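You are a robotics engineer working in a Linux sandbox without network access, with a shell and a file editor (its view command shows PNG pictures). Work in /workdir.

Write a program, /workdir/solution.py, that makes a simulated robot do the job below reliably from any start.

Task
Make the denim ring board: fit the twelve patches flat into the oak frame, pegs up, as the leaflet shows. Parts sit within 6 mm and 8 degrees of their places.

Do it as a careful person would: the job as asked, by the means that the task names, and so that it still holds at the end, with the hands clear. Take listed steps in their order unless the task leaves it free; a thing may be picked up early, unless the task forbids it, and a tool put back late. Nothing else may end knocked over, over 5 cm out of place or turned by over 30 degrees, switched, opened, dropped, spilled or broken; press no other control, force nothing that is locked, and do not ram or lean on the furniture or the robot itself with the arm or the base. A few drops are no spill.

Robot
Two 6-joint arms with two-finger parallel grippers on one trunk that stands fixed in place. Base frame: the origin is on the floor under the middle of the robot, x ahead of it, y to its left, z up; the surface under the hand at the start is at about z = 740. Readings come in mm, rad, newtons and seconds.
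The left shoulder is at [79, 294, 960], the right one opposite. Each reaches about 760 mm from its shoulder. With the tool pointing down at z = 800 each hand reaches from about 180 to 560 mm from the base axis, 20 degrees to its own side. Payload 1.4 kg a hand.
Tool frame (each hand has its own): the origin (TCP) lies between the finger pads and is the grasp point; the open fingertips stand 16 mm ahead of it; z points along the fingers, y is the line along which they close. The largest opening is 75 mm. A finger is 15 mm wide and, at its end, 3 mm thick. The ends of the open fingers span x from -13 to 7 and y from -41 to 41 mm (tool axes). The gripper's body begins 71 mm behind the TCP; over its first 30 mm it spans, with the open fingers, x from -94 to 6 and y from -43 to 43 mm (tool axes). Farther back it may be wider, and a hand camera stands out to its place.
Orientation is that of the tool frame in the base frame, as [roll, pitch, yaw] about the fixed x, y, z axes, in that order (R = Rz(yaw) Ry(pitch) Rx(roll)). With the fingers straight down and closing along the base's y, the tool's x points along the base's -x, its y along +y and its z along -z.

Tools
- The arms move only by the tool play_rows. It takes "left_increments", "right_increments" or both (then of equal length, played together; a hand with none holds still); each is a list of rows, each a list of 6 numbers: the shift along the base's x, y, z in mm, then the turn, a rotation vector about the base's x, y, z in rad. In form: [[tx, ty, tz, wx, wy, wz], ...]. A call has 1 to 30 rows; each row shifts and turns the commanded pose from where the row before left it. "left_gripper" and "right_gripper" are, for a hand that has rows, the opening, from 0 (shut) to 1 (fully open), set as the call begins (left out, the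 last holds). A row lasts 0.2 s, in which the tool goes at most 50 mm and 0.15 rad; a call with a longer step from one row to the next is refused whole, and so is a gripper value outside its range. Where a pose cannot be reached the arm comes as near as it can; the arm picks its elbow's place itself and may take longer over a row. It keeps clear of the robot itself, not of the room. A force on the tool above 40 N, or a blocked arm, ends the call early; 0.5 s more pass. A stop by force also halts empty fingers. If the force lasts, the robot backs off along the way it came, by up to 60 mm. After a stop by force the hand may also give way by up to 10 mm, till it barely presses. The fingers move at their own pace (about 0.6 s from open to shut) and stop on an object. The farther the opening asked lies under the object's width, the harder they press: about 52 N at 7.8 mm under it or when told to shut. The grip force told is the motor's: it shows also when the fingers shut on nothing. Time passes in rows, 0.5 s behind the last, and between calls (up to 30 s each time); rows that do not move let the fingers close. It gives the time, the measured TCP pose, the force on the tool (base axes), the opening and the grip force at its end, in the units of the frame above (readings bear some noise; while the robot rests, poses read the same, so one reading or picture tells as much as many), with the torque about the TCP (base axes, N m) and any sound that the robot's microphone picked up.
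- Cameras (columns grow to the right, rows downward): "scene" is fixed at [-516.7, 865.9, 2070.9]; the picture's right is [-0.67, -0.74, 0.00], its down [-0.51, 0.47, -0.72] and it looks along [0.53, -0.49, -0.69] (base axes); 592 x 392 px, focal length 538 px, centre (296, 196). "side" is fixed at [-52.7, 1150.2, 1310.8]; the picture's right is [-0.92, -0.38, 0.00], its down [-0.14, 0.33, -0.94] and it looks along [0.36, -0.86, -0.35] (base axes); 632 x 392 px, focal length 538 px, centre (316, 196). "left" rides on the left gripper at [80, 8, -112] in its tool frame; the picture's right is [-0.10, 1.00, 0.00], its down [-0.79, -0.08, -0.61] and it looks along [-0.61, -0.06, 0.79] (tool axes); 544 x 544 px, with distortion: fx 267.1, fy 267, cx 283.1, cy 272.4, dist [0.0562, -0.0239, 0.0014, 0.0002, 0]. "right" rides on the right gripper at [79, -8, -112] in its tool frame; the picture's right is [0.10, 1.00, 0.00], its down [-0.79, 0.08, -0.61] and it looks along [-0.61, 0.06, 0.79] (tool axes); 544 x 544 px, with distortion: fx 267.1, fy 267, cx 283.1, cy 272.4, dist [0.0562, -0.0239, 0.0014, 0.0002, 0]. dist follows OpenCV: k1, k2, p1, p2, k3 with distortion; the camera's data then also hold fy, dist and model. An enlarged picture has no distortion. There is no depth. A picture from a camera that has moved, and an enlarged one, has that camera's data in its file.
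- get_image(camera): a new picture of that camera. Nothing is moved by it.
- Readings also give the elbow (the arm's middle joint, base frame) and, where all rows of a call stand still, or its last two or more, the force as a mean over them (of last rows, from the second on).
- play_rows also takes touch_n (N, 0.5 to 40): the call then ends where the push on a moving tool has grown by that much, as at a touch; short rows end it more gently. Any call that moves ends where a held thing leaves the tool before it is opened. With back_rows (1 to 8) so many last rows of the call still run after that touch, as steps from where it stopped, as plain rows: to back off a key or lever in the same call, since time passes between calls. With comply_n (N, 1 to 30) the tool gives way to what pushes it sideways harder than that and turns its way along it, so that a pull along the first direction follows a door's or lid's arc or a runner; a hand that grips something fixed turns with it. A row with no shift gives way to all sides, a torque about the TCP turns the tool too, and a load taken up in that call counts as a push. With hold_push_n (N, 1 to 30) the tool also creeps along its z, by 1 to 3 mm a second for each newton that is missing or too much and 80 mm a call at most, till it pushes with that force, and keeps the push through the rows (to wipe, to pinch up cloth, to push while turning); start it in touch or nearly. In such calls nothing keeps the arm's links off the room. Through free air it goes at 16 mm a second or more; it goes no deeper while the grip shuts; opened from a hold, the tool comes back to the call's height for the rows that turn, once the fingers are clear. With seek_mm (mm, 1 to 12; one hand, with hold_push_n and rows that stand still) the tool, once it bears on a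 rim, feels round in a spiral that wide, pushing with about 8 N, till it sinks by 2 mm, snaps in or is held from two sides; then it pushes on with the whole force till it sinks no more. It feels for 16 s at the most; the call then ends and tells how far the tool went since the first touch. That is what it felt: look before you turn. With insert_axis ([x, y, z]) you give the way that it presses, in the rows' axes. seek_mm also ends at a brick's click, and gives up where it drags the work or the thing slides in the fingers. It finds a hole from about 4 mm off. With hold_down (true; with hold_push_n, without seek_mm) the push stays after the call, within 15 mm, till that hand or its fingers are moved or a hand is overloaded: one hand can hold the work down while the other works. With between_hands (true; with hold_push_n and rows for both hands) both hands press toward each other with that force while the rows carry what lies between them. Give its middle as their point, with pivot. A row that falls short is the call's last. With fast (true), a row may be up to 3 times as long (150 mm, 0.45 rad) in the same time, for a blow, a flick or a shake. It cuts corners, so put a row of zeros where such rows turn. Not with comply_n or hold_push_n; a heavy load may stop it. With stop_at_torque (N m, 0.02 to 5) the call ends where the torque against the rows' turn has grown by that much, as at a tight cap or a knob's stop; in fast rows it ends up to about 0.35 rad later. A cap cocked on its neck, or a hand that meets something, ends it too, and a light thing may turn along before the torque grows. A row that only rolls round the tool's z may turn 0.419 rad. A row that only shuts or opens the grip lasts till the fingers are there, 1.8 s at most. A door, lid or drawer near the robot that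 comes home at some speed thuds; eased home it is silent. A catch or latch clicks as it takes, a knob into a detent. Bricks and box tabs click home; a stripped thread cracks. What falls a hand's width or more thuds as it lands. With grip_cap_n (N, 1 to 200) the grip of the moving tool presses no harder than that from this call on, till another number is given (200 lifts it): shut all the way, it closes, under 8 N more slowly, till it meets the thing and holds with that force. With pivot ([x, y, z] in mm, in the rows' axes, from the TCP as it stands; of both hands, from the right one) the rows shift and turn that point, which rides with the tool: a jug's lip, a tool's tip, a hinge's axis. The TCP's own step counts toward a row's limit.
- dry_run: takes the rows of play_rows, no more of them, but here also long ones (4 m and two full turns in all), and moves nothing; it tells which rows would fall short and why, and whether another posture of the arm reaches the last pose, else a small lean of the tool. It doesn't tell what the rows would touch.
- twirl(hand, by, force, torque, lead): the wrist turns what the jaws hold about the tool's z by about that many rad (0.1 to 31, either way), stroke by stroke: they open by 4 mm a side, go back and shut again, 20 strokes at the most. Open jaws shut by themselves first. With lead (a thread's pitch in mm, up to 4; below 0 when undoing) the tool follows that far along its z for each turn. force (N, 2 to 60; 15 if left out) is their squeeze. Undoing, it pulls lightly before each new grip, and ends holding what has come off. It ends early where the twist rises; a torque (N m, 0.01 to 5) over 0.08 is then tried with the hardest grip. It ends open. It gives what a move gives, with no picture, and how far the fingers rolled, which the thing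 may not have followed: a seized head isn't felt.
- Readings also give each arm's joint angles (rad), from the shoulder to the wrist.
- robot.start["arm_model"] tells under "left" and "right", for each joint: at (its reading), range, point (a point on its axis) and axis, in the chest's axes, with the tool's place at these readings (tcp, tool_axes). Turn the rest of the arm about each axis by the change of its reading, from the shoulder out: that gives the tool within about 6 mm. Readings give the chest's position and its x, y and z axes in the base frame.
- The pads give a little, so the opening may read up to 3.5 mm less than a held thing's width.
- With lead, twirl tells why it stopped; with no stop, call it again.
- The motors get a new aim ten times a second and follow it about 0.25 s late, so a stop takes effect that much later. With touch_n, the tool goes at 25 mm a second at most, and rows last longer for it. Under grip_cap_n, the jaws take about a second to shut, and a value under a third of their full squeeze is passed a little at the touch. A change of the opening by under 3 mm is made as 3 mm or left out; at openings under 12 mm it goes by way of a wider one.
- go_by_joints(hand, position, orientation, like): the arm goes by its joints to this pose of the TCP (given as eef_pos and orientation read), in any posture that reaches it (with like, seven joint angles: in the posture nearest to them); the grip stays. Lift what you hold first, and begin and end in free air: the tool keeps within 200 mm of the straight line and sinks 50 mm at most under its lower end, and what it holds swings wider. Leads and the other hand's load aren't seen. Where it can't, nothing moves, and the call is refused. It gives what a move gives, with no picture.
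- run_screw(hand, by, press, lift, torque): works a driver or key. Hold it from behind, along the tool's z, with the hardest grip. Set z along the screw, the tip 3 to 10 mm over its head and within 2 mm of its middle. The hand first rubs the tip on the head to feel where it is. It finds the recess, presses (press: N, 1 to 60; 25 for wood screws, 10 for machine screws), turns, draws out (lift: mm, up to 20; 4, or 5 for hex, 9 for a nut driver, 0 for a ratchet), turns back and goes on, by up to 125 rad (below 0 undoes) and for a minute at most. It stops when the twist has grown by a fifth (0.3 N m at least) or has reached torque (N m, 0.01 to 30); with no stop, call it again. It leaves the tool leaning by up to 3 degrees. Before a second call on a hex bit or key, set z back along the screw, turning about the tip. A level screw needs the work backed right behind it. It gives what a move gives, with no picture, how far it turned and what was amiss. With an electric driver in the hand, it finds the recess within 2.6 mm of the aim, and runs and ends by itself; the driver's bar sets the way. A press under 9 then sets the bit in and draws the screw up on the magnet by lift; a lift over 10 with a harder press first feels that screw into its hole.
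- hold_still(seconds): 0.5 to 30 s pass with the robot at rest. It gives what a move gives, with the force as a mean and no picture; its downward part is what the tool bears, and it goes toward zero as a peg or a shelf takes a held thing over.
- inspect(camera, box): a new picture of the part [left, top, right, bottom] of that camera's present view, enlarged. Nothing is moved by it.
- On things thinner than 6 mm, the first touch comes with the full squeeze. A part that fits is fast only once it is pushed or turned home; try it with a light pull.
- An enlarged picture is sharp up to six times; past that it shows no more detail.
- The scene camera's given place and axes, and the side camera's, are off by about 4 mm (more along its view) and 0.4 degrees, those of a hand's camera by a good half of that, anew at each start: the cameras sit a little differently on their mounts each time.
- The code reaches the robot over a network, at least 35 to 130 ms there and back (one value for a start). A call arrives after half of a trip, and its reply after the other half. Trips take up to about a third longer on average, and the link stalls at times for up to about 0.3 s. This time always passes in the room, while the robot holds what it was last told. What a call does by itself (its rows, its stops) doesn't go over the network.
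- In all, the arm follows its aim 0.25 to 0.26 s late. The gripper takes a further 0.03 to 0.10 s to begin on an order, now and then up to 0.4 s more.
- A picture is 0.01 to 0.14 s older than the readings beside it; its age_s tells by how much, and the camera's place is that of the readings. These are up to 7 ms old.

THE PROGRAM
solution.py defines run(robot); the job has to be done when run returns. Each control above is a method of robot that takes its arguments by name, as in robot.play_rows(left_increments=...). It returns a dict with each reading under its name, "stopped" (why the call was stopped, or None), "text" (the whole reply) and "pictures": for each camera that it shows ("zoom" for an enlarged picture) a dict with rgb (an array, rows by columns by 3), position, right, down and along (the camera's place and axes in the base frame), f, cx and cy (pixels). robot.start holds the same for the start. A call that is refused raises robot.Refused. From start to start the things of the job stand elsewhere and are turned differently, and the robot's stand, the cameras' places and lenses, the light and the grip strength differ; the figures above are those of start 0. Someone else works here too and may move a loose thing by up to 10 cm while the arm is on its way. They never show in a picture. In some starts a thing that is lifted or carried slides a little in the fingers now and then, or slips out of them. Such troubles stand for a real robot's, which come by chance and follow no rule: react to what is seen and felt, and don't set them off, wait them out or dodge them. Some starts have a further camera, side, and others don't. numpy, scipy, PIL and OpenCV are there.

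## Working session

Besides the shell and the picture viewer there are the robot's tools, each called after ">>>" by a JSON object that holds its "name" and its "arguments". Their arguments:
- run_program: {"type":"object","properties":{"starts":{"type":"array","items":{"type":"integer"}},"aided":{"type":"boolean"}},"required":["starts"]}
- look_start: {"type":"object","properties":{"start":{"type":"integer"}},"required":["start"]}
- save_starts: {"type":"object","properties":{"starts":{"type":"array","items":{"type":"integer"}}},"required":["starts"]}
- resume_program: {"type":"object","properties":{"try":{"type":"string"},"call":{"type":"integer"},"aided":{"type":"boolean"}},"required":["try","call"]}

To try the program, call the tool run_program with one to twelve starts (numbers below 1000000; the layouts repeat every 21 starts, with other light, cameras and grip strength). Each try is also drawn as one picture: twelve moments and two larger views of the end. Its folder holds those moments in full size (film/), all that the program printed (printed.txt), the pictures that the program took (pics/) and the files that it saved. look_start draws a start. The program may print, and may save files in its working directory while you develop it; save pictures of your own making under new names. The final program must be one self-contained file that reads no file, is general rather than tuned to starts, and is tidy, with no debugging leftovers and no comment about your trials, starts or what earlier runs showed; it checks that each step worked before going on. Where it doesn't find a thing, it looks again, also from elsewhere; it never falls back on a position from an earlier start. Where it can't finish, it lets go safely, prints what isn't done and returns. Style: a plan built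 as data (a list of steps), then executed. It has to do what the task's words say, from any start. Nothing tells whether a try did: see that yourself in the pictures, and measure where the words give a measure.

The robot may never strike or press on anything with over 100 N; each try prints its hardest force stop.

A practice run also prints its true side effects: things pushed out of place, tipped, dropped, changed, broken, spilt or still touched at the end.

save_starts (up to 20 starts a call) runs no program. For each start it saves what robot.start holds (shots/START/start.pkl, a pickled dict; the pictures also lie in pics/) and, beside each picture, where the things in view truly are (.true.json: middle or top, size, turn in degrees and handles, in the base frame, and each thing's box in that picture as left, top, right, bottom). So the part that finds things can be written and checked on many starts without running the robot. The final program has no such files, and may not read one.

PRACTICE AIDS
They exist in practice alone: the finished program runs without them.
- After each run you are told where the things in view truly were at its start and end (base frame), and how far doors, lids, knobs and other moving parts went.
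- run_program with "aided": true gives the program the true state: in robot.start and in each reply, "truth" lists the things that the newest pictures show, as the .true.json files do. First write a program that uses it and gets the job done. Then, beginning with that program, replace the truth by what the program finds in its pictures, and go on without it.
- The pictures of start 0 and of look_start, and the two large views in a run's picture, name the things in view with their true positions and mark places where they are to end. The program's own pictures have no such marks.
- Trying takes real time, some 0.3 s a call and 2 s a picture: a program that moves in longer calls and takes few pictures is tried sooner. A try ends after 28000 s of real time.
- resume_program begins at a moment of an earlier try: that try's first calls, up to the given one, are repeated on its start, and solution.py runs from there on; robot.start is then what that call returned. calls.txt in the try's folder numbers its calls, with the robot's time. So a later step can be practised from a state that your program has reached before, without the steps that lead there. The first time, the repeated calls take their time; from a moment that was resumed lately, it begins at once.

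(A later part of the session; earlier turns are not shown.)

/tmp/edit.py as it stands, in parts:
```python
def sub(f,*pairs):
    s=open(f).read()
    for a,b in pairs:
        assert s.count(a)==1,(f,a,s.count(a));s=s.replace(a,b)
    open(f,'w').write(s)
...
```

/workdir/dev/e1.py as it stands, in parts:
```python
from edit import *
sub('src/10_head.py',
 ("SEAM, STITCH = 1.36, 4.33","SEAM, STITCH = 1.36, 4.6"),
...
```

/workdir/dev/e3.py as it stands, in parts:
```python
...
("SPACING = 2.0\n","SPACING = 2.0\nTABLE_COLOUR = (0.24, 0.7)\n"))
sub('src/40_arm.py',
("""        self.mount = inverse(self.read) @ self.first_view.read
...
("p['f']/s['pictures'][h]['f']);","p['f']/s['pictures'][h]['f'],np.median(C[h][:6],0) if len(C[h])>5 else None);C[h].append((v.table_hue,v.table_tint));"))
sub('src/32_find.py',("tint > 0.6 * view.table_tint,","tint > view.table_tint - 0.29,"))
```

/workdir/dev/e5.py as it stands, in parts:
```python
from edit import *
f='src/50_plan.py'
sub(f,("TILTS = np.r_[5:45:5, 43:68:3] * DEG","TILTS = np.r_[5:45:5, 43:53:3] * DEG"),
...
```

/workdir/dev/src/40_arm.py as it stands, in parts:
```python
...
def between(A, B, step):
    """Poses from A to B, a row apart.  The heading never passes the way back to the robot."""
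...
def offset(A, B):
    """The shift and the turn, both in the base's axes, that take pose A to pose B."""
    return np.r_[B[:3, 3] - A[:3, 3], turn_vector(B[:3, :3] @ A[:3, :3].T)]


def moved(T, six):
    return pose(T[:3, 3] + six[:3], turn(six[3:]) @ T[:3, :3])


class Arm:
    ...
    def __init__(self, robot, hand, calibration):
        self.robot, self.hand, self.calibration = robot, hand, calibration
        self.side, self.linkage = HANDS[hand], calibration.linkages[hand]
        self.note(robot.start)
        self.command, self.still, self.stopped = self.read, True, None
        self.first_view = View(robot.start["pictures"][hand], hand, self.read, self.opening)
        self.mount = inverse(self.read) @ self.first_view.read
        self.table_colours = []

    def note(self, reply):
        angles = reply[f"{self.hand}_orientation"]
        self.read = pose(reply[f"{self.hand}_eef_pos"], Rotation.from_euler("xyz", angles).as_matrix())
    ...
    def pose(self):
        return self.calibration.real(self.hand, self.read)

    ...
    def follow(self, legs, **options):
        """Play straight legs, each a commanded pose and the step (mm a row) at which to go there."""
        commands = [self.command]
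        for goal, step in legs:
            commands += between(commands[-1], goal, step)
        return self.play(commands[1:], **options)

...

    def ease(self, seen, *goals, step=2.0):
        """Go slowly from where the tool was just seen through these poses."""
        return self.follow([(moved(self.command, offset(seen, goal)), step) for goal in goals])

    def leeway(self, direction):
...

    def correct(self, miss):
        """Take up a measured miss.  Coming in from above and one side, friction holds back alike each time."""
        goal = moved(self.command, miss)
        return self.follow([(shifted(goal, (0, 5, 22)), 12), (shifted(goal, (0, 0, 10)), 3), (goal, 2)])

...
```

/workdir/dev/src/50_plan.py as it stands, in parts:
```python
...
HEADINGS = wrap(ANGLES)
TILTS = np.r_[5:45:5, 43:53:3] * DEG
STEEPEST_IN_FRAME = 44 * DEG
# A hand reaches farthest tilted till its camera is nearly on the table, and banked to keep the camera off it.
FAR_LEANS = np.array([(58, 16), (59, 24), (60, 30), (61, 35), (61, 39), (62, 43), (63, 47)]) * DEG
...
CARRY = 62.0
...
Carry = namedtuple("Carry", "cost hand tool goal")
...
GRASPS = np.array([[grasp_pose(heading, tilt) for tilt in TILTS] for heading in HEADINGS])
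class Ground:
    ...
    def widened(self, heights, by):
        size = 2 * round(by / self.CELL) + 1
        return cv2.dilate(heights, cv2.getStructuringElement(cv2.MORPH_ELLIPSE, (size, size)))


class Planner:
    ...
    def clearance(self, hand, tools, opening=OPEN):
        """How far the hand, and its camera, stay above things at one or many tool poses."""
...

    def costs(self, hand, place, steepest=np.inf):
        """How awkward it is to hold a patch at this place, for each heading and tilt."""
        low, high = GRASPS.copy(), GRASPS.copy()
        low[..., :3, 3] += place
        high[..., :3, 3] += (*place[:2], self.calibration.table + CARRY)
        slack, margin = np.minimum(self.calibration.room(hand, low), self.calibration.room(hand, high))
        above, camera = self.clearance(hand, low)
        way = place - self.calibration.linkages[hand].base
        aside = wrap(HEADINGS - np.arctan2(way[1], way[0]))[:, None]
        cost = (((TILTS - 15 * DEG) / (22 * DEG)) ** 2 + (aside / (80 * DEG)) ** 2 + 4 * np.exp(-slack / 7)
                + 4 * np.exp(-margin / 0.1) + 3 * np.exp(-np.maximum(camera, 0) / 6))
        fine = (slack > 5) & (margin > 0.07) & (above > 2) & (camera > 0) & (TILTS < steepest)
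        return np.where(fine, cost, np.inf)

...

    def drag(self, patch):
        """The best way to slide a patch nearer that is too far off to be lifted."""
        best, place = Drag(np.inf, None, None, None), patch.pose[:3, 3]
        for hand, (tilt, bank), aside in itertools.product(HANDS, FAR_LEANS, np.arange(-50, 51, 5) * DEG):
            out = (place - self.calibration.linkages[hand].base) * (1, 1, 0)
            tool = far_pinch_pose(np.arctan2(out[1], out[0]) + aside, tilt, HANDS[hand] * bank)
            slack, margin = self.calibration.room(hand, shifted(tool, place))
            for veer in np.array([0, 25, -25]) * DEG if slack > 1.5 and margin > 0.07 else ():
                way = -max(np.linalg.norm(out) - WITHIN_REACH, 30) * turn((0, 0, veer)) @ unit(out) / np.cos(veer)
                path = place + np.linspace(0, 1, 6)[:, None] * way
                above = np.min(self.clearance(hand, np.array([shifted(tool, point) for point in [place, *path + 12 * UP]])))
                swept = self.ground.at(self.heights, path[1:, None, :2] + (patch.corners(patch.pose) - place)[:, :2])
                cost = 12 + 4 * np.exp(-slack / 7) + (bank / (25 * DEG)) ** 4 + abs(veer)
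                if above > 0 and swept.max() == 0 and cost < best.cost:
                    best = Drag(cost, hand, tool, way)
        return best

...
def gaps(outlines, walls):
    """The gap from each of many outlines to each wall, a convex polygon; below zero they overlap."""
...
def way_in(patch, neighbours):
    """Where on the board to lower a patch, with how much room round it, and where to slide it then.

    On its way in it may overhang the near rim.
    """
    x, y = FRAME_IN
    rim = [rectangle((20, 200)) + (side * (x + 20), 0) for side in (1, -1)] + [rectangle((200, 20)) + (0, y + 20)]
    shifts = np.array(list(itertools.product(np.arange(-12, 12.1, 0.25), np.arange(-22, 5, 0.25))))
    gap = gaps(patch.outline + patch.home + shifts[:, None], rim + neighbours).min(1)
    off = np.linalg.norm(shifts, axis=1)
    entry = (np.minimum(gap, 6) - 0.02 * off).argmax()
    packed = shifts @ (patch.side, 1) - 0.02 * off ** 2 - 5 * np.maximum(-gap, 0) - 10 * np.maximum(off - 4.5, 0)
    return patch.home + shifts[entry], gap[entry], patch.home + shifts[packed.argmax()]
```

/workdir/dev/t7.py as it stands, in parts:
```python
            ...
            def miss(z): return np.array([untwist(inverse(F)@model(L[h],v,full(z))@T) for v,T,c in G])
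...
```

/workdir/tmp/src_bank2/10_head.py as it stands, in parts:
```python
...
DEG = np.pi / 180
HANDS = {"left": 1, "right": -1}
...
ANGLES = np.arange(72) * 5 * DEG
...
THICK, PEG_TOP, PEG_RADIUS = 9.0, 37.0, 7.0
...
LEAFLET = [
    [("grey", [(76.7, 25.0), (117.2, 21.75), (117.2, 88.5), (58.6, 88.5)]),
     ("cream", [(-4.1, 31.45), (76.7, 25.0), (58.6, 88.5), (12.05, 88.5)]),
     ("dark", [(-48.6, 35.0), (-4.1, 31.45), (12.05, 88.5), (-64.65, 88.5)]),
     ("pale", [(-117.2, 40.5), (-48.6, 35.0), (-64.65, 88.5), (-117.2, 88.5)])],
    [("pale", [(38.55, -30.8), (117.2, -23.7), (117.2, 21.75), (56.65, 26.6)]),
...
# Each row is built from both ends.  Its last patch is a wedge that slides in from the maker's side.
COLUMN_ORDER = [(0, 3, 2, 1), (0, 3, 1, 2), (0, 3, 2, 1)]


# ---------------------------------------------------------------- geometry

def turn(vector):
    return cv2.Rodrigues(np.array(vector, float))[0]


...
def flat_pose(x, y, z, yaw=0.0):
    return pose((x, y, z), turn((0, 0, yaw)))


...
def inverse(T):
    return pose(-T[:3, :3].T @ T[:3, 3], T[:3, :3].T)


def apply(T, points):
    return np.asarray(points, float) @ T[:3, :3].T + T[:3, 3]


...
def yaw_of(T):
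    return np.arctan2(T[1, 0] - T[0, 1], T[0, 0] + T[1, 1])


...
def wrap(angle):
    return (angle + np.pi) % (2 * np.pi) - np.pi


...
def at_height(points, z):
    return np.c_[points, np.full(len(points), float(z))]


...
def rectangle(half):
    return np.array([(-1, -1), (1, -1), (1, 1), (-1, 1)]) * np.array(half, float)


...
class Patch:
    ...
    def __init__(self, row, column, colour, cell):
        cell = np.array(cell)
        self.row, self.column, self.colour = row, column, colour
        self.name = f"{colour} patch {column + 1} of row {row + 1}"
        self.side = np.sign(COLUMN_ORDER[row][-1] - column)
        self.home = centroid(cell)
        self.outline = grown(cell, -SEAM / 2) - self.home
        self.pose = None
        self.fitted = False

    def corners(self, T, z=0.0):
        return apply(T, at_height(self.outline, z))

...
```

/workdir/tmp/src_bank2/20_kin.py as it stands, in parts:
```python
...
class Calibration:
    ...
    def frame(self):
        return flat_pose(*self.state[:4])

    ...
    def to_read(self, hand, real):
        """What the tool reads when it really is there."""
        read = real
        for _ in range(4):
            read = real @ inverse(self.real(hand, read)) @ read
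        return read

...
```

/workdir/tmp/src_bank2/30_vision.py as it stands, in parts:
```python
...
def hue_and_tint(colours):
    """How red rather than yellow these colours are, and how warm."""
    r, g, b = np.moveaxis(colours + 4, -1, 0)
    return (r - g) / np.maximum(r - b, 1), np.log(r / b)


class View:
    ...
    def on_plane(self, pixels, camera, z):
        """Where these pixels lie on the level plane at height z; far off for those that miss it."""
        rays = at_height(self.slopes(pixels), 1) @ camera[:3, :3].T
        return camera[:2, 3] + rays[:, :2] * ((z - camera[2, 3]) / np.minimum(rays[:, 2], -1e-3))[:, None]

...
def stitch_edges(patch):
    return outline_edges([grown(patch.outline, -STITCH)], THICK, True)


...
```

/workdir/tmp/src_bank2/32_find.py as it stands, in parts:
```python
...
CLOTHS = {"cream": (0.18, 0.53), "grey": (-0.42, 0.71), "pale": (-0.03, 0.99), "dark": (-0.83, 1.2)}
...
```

```bash
cd /workdir/dev; cp -r src src_025; cat > ed1.py <<'E'
from edit import *
sub('src/10_head.py',
("""COLUMN_ORDER = [(0, 3, 2, 1), (0, 3, 1, 2), (0, 3, 2, 1)]
""","""COLUMN_ORDER = [(0, 3, 2, 1), (0, 3, 1, 2), (0, 3, 2, 1)]
# The last row has little room: its patches go in tipped by this much, the far edge first.
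TIPPED = 8 * DEG
"""),
("""        self.side = np.sign(COLUMN_ORDER[row][-1] - column)
""","""        last = row == len(LEAFLET) - 1
        # It is pushed toward its end of the row, and toward the rows beyond or else the near rim.
        self.push = np.array([np.sign(COLUMN_ORDER[row][-1] - column), -1 if last else 1])
        self.tip = turn((-TIPPED * last, 0, 0))
"""),
("""        self.fitted = False

""","""        self.fitted = False
        self.bad_grasps = []

"""))
sub('src/40_arm.py',
("""        self.table_colours = []
""","""        self.table_colours = []
        # The patch in the fingers, its pose in the tool's axes, and where the tool was last seen to be.
        self.load = self.held = self.seen = None
"""),
('''    def ease(self, seen, *goals, step=2.0):
        """Go slowly from where the tool was just seen through these poses."""
        return self.follow([(moved(self.command, offset(seen, goal)), step) for goal in goals])
''','''    def aim(self, goal):
        """The command that takes the tool from where it was just seen to this pose."""
        return moved(self.command, offset(*(self.calibration.to_read(self.hand, T) for T in (self.seen, goal))))

    def ease(self, *goals, step=2.0):
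        return self.follow([(self.aim(goal), step) for goal in goals])
'''),
('''    def correct(self, miss):
        """Take up a measured miss.  Coming in from above and one side, friction holds back alike each time."""
        goal = moved(self.command, miss)
''','''    def correct(self, target):
        """Take up a seen miss.  Coming in from above and one side, friction holds back alike each time."""
        goal = self.aim(target)
'''))
between('src/50_plan.py','    def costs(self','    def drag(self','''    def costs(self, hand, place, tip=None):
        """How awkward it is to hold a patch at this place, for each heading and tilt.

        A tip is given for a place in the frame.  There the arm needs more stretch to spare.
        """
        low, high = pose(place) @ GRASPS, pose((*place[:2], self.calibration.table + CARRY), tip) @ GRASPS
        slack, margin = np.minimum(self.calibration.room(hand, low), self.calibration.room(hand, high))
        slack, steepest = (slack, np.inf) if tip is None else (slack - SPARE_IN_FRAME, STEEPEST_IN_FRAME)
        above, camera = self.clearance(hand, low)
        way = place - self.calibration.linkages[hand].base
        aside = wrap(HEADINGS - np.arctan2(way[1], way[0]))[:, None]
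        cost = (((TILTS - 15 * DEG) / (22 * DEG)) ** 2 + (aside / (80 * DEG)) ** 2 + 4 * np.exp(-slack / 7)
                + 4 * np.exp(-margin / 0.1) + 3 * np.exp(-np.maximum(camera, 0) / 6))
        fine = (slack > 5) & (margin > 0.07) & (above > 2) & (camera > 0) & (TILTS < steepest)
        return np.where(fine, cost, np.inf)

    def taking_costs(self, patch):
        """For each hand, the costs where the patch lies.  Grasps like those that failed cost more."""
        costs = {hand: self.costs(hand, patch.pose[:3, 3]) for hand in HANDS}
        for hand, heading in patch.bad_grasps:
            costs[hand] += 3 * np.exp(-(wrap(HEADINGS - yaw_of(patch.pose) - heading)[:, None] / (25 * DEG)) ** 2)
        return costs

    def fitting_costs(self, patch, goal):
        """For each hand, the costs at the patch's place in the frame."""
        return {hand: self.costs(hand, goal[:3, 3], goal[:3, :3] @ patch.tip @ goal[:3, :3].T) for hand in HANDS}

    def direct(self, patch, goal):
        """The best carry straight into the frame."""
        steps = round(wrap(yaw_of(goal) - yaw_of(patch.pose)) / ANGLES[1])
        starts, ends, carries = self.taking_costs(patch), self.fitting_costs(patch, goal), []
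        for hand in HANDS:
            total = starts[hand] + np.roll(ends[hand], -steps, 0)
            carries.append(Carry(total.min(), hand, GRASPS[np.unravel_index(total.argmin(), total.shape)], goal))
        return min(carries, key=lambda carry: carry.cost)

    def staged(self, patch, goal, starts=None, away_from=None):
        """The best carry to a free spot from which the patch can go into the frame; the cost is of both."""
        free = self.ground.widened(self.heights, 60) == 0
        spots = self.ground.places[::10, ::10][free[::10, ::10]]
        spots = spots[(spots[:, 0] > 240) & (spots[:, 0] < 620) & (abs(spots[:, 1]) < 560)]
        if away_from is not None:
            spots = spots[np.linalg.norm(spots - away_from[:2], axis=1) > 240]
        rolls = (np.arange(len(ANGLES))[:, None] + np.arange(len(ANGLES))) % len(ANGLES)
        steps = round(wrap(yaw_of(goal) - yaw_of(patch.pose)) / ANGLES[1])
        starts, ends = starts or self.taking_costs(patch), self.fitting_costs(patch, goal)
        best = Carry(np.inf, None, None, None)
        for spot in at_height(spots, self.calibration.table):
            there = {hand: self.costs(hand, spot) for hand in HANDS}
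            onward = np.min([(there[hand] + ends[hand][rolls]).min((1, 2)) for hand in HANDS], 0)
            onward = onward[(steps - np.arange(len(ANGLES))) % len(ANGLES)]
            onward += (np.linalg.norm(spot - patch.pose[:3, 3]) + np.linalg.norm(spot - goal[:3, 3])) / 600
            for hand, start in starts.items():
                total = start + there[hand][rolls] + onward[:, None, None]
                by, heading, tilt = np.unravel_index(total.argmin(), total.shape)
                if total.min() < best.cost:
                    lying = flat_pose(*spot, yaw_of(patch.pose) + ANGLES[by])
                    best = Carry(total.min(), hand, GRASPS[heading, tilt], lying)
        return best

    def onward(self, hand, patch, held, goal):
        """The same for a patch that is in this hand already."""
        grasp = flat_pose(0, 0, 0, yaw_of(patch.pose)) @ inverse(held)
        likeness = (GRASPS[..., :3, :3] * grasp[:3, :3]).sum((-1, -2))
        return self.staged(patch, goal, {hand: np.where(likeness == likeness.max(), 0, np.inf)})

    def carry(self, patch, goal):
        direct = self.direct(patch, goal)
        return direct if direct.cost < 5 else min(direct, self.staged(patch, goal), key=lambda carry: carry.cost)

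''')
sub('src/50_plan.py',
("STEEPEST_IN_FRAME = 44 * DEG\n","STEEPEST_IN_FRAME, SPARE_IN_FRAME = 44 * DEG, 18.0\n"),
("""    rim = [rectangle((20, 200)) + (side * (x + 20), 0) for side in (1, -1)] + [rectangle((200, 20)) + (0, y + 20)]
    shifts = np.array(list(itertools.product(np.arange(-12, 12.1, 0.25), np.arange(-22, 5, 0.25))))
    gap = gaps(patch.outline + patch.home + shifts[:, None], rim + neighbours).min(1)
    off = np.linalg.norm(shifts, axis=1)
    entry = (np.minimum(gap, 6) - 0.02 * off).argmax()
    packed = shifts @ (patch.side, 1) - 0.02 * off ** 2 - 5 * np.maximum(-gap, 0) - 10 * np.maximum(off - 4.5, 0)
    return patch.home + shifts[entry], gap[entry], patch.home + shifts[packed.argmax()]
""","""    rim = [rectangle((200, 20)) + (0, side * (y + 20)) for side in (-1, 1)]
    rim += [rectangle((20, 200)) + (side * (x + 20), 0) for side in (-1, 1)]
    shifts = np.array(list(itertools.product(np.arange(-12, 12.1, 0.25), np.arange(-22, 5, 0.25))))
    gap, off = gaps(patch.outline + patch.home + shifts[:, None], rim + neighbours), np.linalg.norm(shifts, axis=1)
    room = gap[:, 1:].min(1)
    entry = (np.minimum(room, 6) - 0.02 * off).argmax()
    packed = shifts @ patch.push - 0.02 * off ** 2 - 5 * np.maximum(-gap.min(1), 0) - 10 * np.maximum(off - 3.5, 0)
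    return patch.home + shifts[entry], room[entry], patch.home + shifts[packed.argmax()]
"""))
s=open('src/32_find.py').read()
s+='''

def thread_distances(view, patch):
    """For each pixel, how far it is to a thin orange line on cloth of about this patch's colour."""
    rgb = cv2.GaussianBlur(view.rgb, (0, 0), 0.35 * view.zoom)
    warmth = (rgb[..., 0] - rgb[..., 2]) / (rgb[..., 0] + rgb[..., 2] + 40)
    size = 2 * round(1.3 * view.zoom) + 1
    ridge = cv2.morphologyEx(warmth, cv2.MORPH_TOPHAT, np.ones((size, size), np.uint8))
    tint = cv2.medianBlur(cv2.erode(hue_and_tint(rgb)[1], np.ones((size, size), np.uint8)), 5)
    thread = (ridge > 0.02) & (abs(tint - view.table_tint + CLOTHS[patch.colour][1]) < 0.25) & (view.blind == 0)
    return cv2.distanceTransform(np.uint8(~thread), cv2.DIST_L2, 3) / view.zoom


def comb(view, camera, patch, table, taken):
    """Poses, best first, at which a patch may lie anywhere in a view, also askew or on top of things.

    Random guesses are improved each by itself.  A guess is x, y, the rise of the lowest corner, the lean and the yaw.
    """
    distance, dice, line = thread_distances(view, patch), np.random.default_rng(0), stitch_edges(patch).points[::3]
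    threads = view.on_plane(np.argwhere(distance == 0)[:, ::-1], camera, table + 2 * THICK) if distance.min() == 0 else []
    if len(threads) < 50:
        return []

    def poses(guesses):
        R = (Rotation.from_rotvec(guesses[:, 3:] * (1, 1, 0)) * Rotation.from_rotvec(guesses[:, 3:] * (0, 0, 1))).as_matrix()
        return R, np.c_[guesses[:, :2], table + abs(guesses[:, 2]) - (R[:, 2, :2] @ patch.outline.T).min(1)]

    def merit(guesses, blur):
        R, place = poses(guesses)
        pixels = view.pixels(apply(inverse(camera), line @ R.transpose(0, 2, 1) + place[:, None]))
        u, v = np.clip(pixels, 0, np.array(distance.shape[::-1]) - 1).astype(int).T
        free = (np.linalg.norm(guesses[:, None, :2] - taken, axis=2) > 15).all(1)
        return np.exp(-(distance[v, u] / blur) ** 2).mean(0) * free - 0.002 * abs(guesses[:, 2]) - 0.2 * (1 - R[:, 2, 2])

    spread, count = np.array([20, 20, 10, 14 * DEG, 14 * DEG, 2 * np.pi]), 60000
    guesses = spread * dice.normal(size=(count, 6))
    guesses[:, :2] += threads[dice.integers(len(threads), size=count)]
    guesses = guesses[np.argsort(-merit(guesses, 4))[:300]]
    for blur in (4, 3, 3, 2, 2, 1.5, 1.5, 1):
        tries = guesses[:, None] + blur * np.array([0.7, 0.7, 1.5, 2 * DEG, 2 * DEG, DEG]) * dice.normal(size=(300, 40, 6))
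        tries[:, 0] = guesses
        merits = merit(tries.reshape(-1, 6), blur).reshape(300, 40)
        guesses = tries[np.arange(300), merits.argmax(1)]
    order = np.argsort(-merits.max(1))
    return [pose(place, R) for R, place in zip(*poses(guesses[order[:4]]))]
'''
open('src/32_find.py','w').write(s)
E
python3 ed1.py; grep -n "side" src/50_plan.py src/60_job.py | head -40
```

```text
src/50_plan.py:33:    """The banked tool at a patch that lies at the origin, its lower finger on the cloth beside the peg."""
src/50_plan.py:34:    R, side = turn((bank, 0, 0)) @ tool_turn(0, tilt), np.sign(bank)
src/50_plan.py:35:    corner = R @ (FINGER_CORNER - (0, side * NARROW / 2, 0))
src/50_plan.py:36:    return flat_pose(0, 0, 0, heading) @ pose((0.5, -side * (PEG_RADIUS + 3), THICK + 2) - corner, R)
src/50_plan.py:117:        aside = wrap(HEADINGS - np.arctan2(way[1], way[0]))[:, None]
src/50_plan.py:118:        cost = (((TILTS - 15 * DEG) / (22 * DEG)) ** 2 + (aside / (80 * DEG)) ** 2 + 4 * np.exp(-slack / 7)
src/50_plan.py:180:        for hand, (tilt, bank), aside in itertools.product(HANDS, FAR_LEANS, np.arange(-50, 51, 5) * DEG):
src/50_plan.py:182:            tool = far_pinch_pose(np.arctan2(out[1], out[0]) + aside, tilt, HANDS[hand] * bank)
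src/50_plan.py:199:    def vantage(self, hand, point, aside, distance, least_tilt=10):
src/50_plan.py:203:            R = tool_turn(np.arctan2(way[1], way[0]) + aside, tilt)
src/50_plan.py:227:    rim = [rectangle((200, 20)) + (0, side * (y + 20)) for side in (-1, 1)]
src/50_plan.py:228:    rim += [rectangle((20, 200)) + (side * (x + 20), 0) for side in (-1, 1)]
src/60_job.py:9:# Views of the frame that calibrate an arm: heading aside (degrees), distance, least tilt.
src/60_job.py:11:# A patch is pushed home against one side at a time: how hard toward its end of the row, and away from the maker.
src/60_job.py:22:    return pose((x, arm.side * y, z), tool_turn(arm.side * heading * DEG, tilt * DEG))
src/60_job.py:39:        """One arm works at a time; the other waits at its side."""
src/60_job.py:51:        """Move through free air, and beside the leaflet only straight in and out."""
src/60_job.py:70:        """How far the corners of a patch's underside stand above the frame's floor."""
src/60_job.py:103:        """Each hand looks at the frame from several sides."""
src/60_job.py:108:            for aside, distance, tilt in ROUND_FRAME:
src/60_job.py:109:                T = planner.vantage(hand, self.calibration.frame[:3, 3], aside * DEG, distance, tilt)
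src/60_job.py:165:            for aside in (0,) if last is None or number != 1 else (40, -40):
src/60_job.py:166:                T = self.planner().vantage(hand, point, aside * DEG, 340)
src/60_job.py:253:        way = way + 18 * arm.side * target[:3, 1]
src/60_job.py:288:    def set_aside(self, arm, patch, held, goal):
src/60_job.py:329:            x = lying[0, 3] if patch.side else home[0]
src/60_job.py:333:            arm.ease(tool, *[shifted(frame @ T @ inverse(held), arm.leeway(frame[:3, :3] @ (patch.side * along, beyond, 0)))
src/60_job.py:357:        """Slide a patch home that lies flat beside its place."""
src/60_job.py:376:        """Look again at all patches in the frame, from as many sides as it takes."""
src/60_job.py:378:        for aside in (0, 35, -35):
src/60_job.py:380:            T = self.planner().vantage(arm.hand, self.calibration.frame[:3, 3], aside * DEG, 250)
src/60_job.py:428:                    self.set_aside(arm, moving, held, carry.goal)
```

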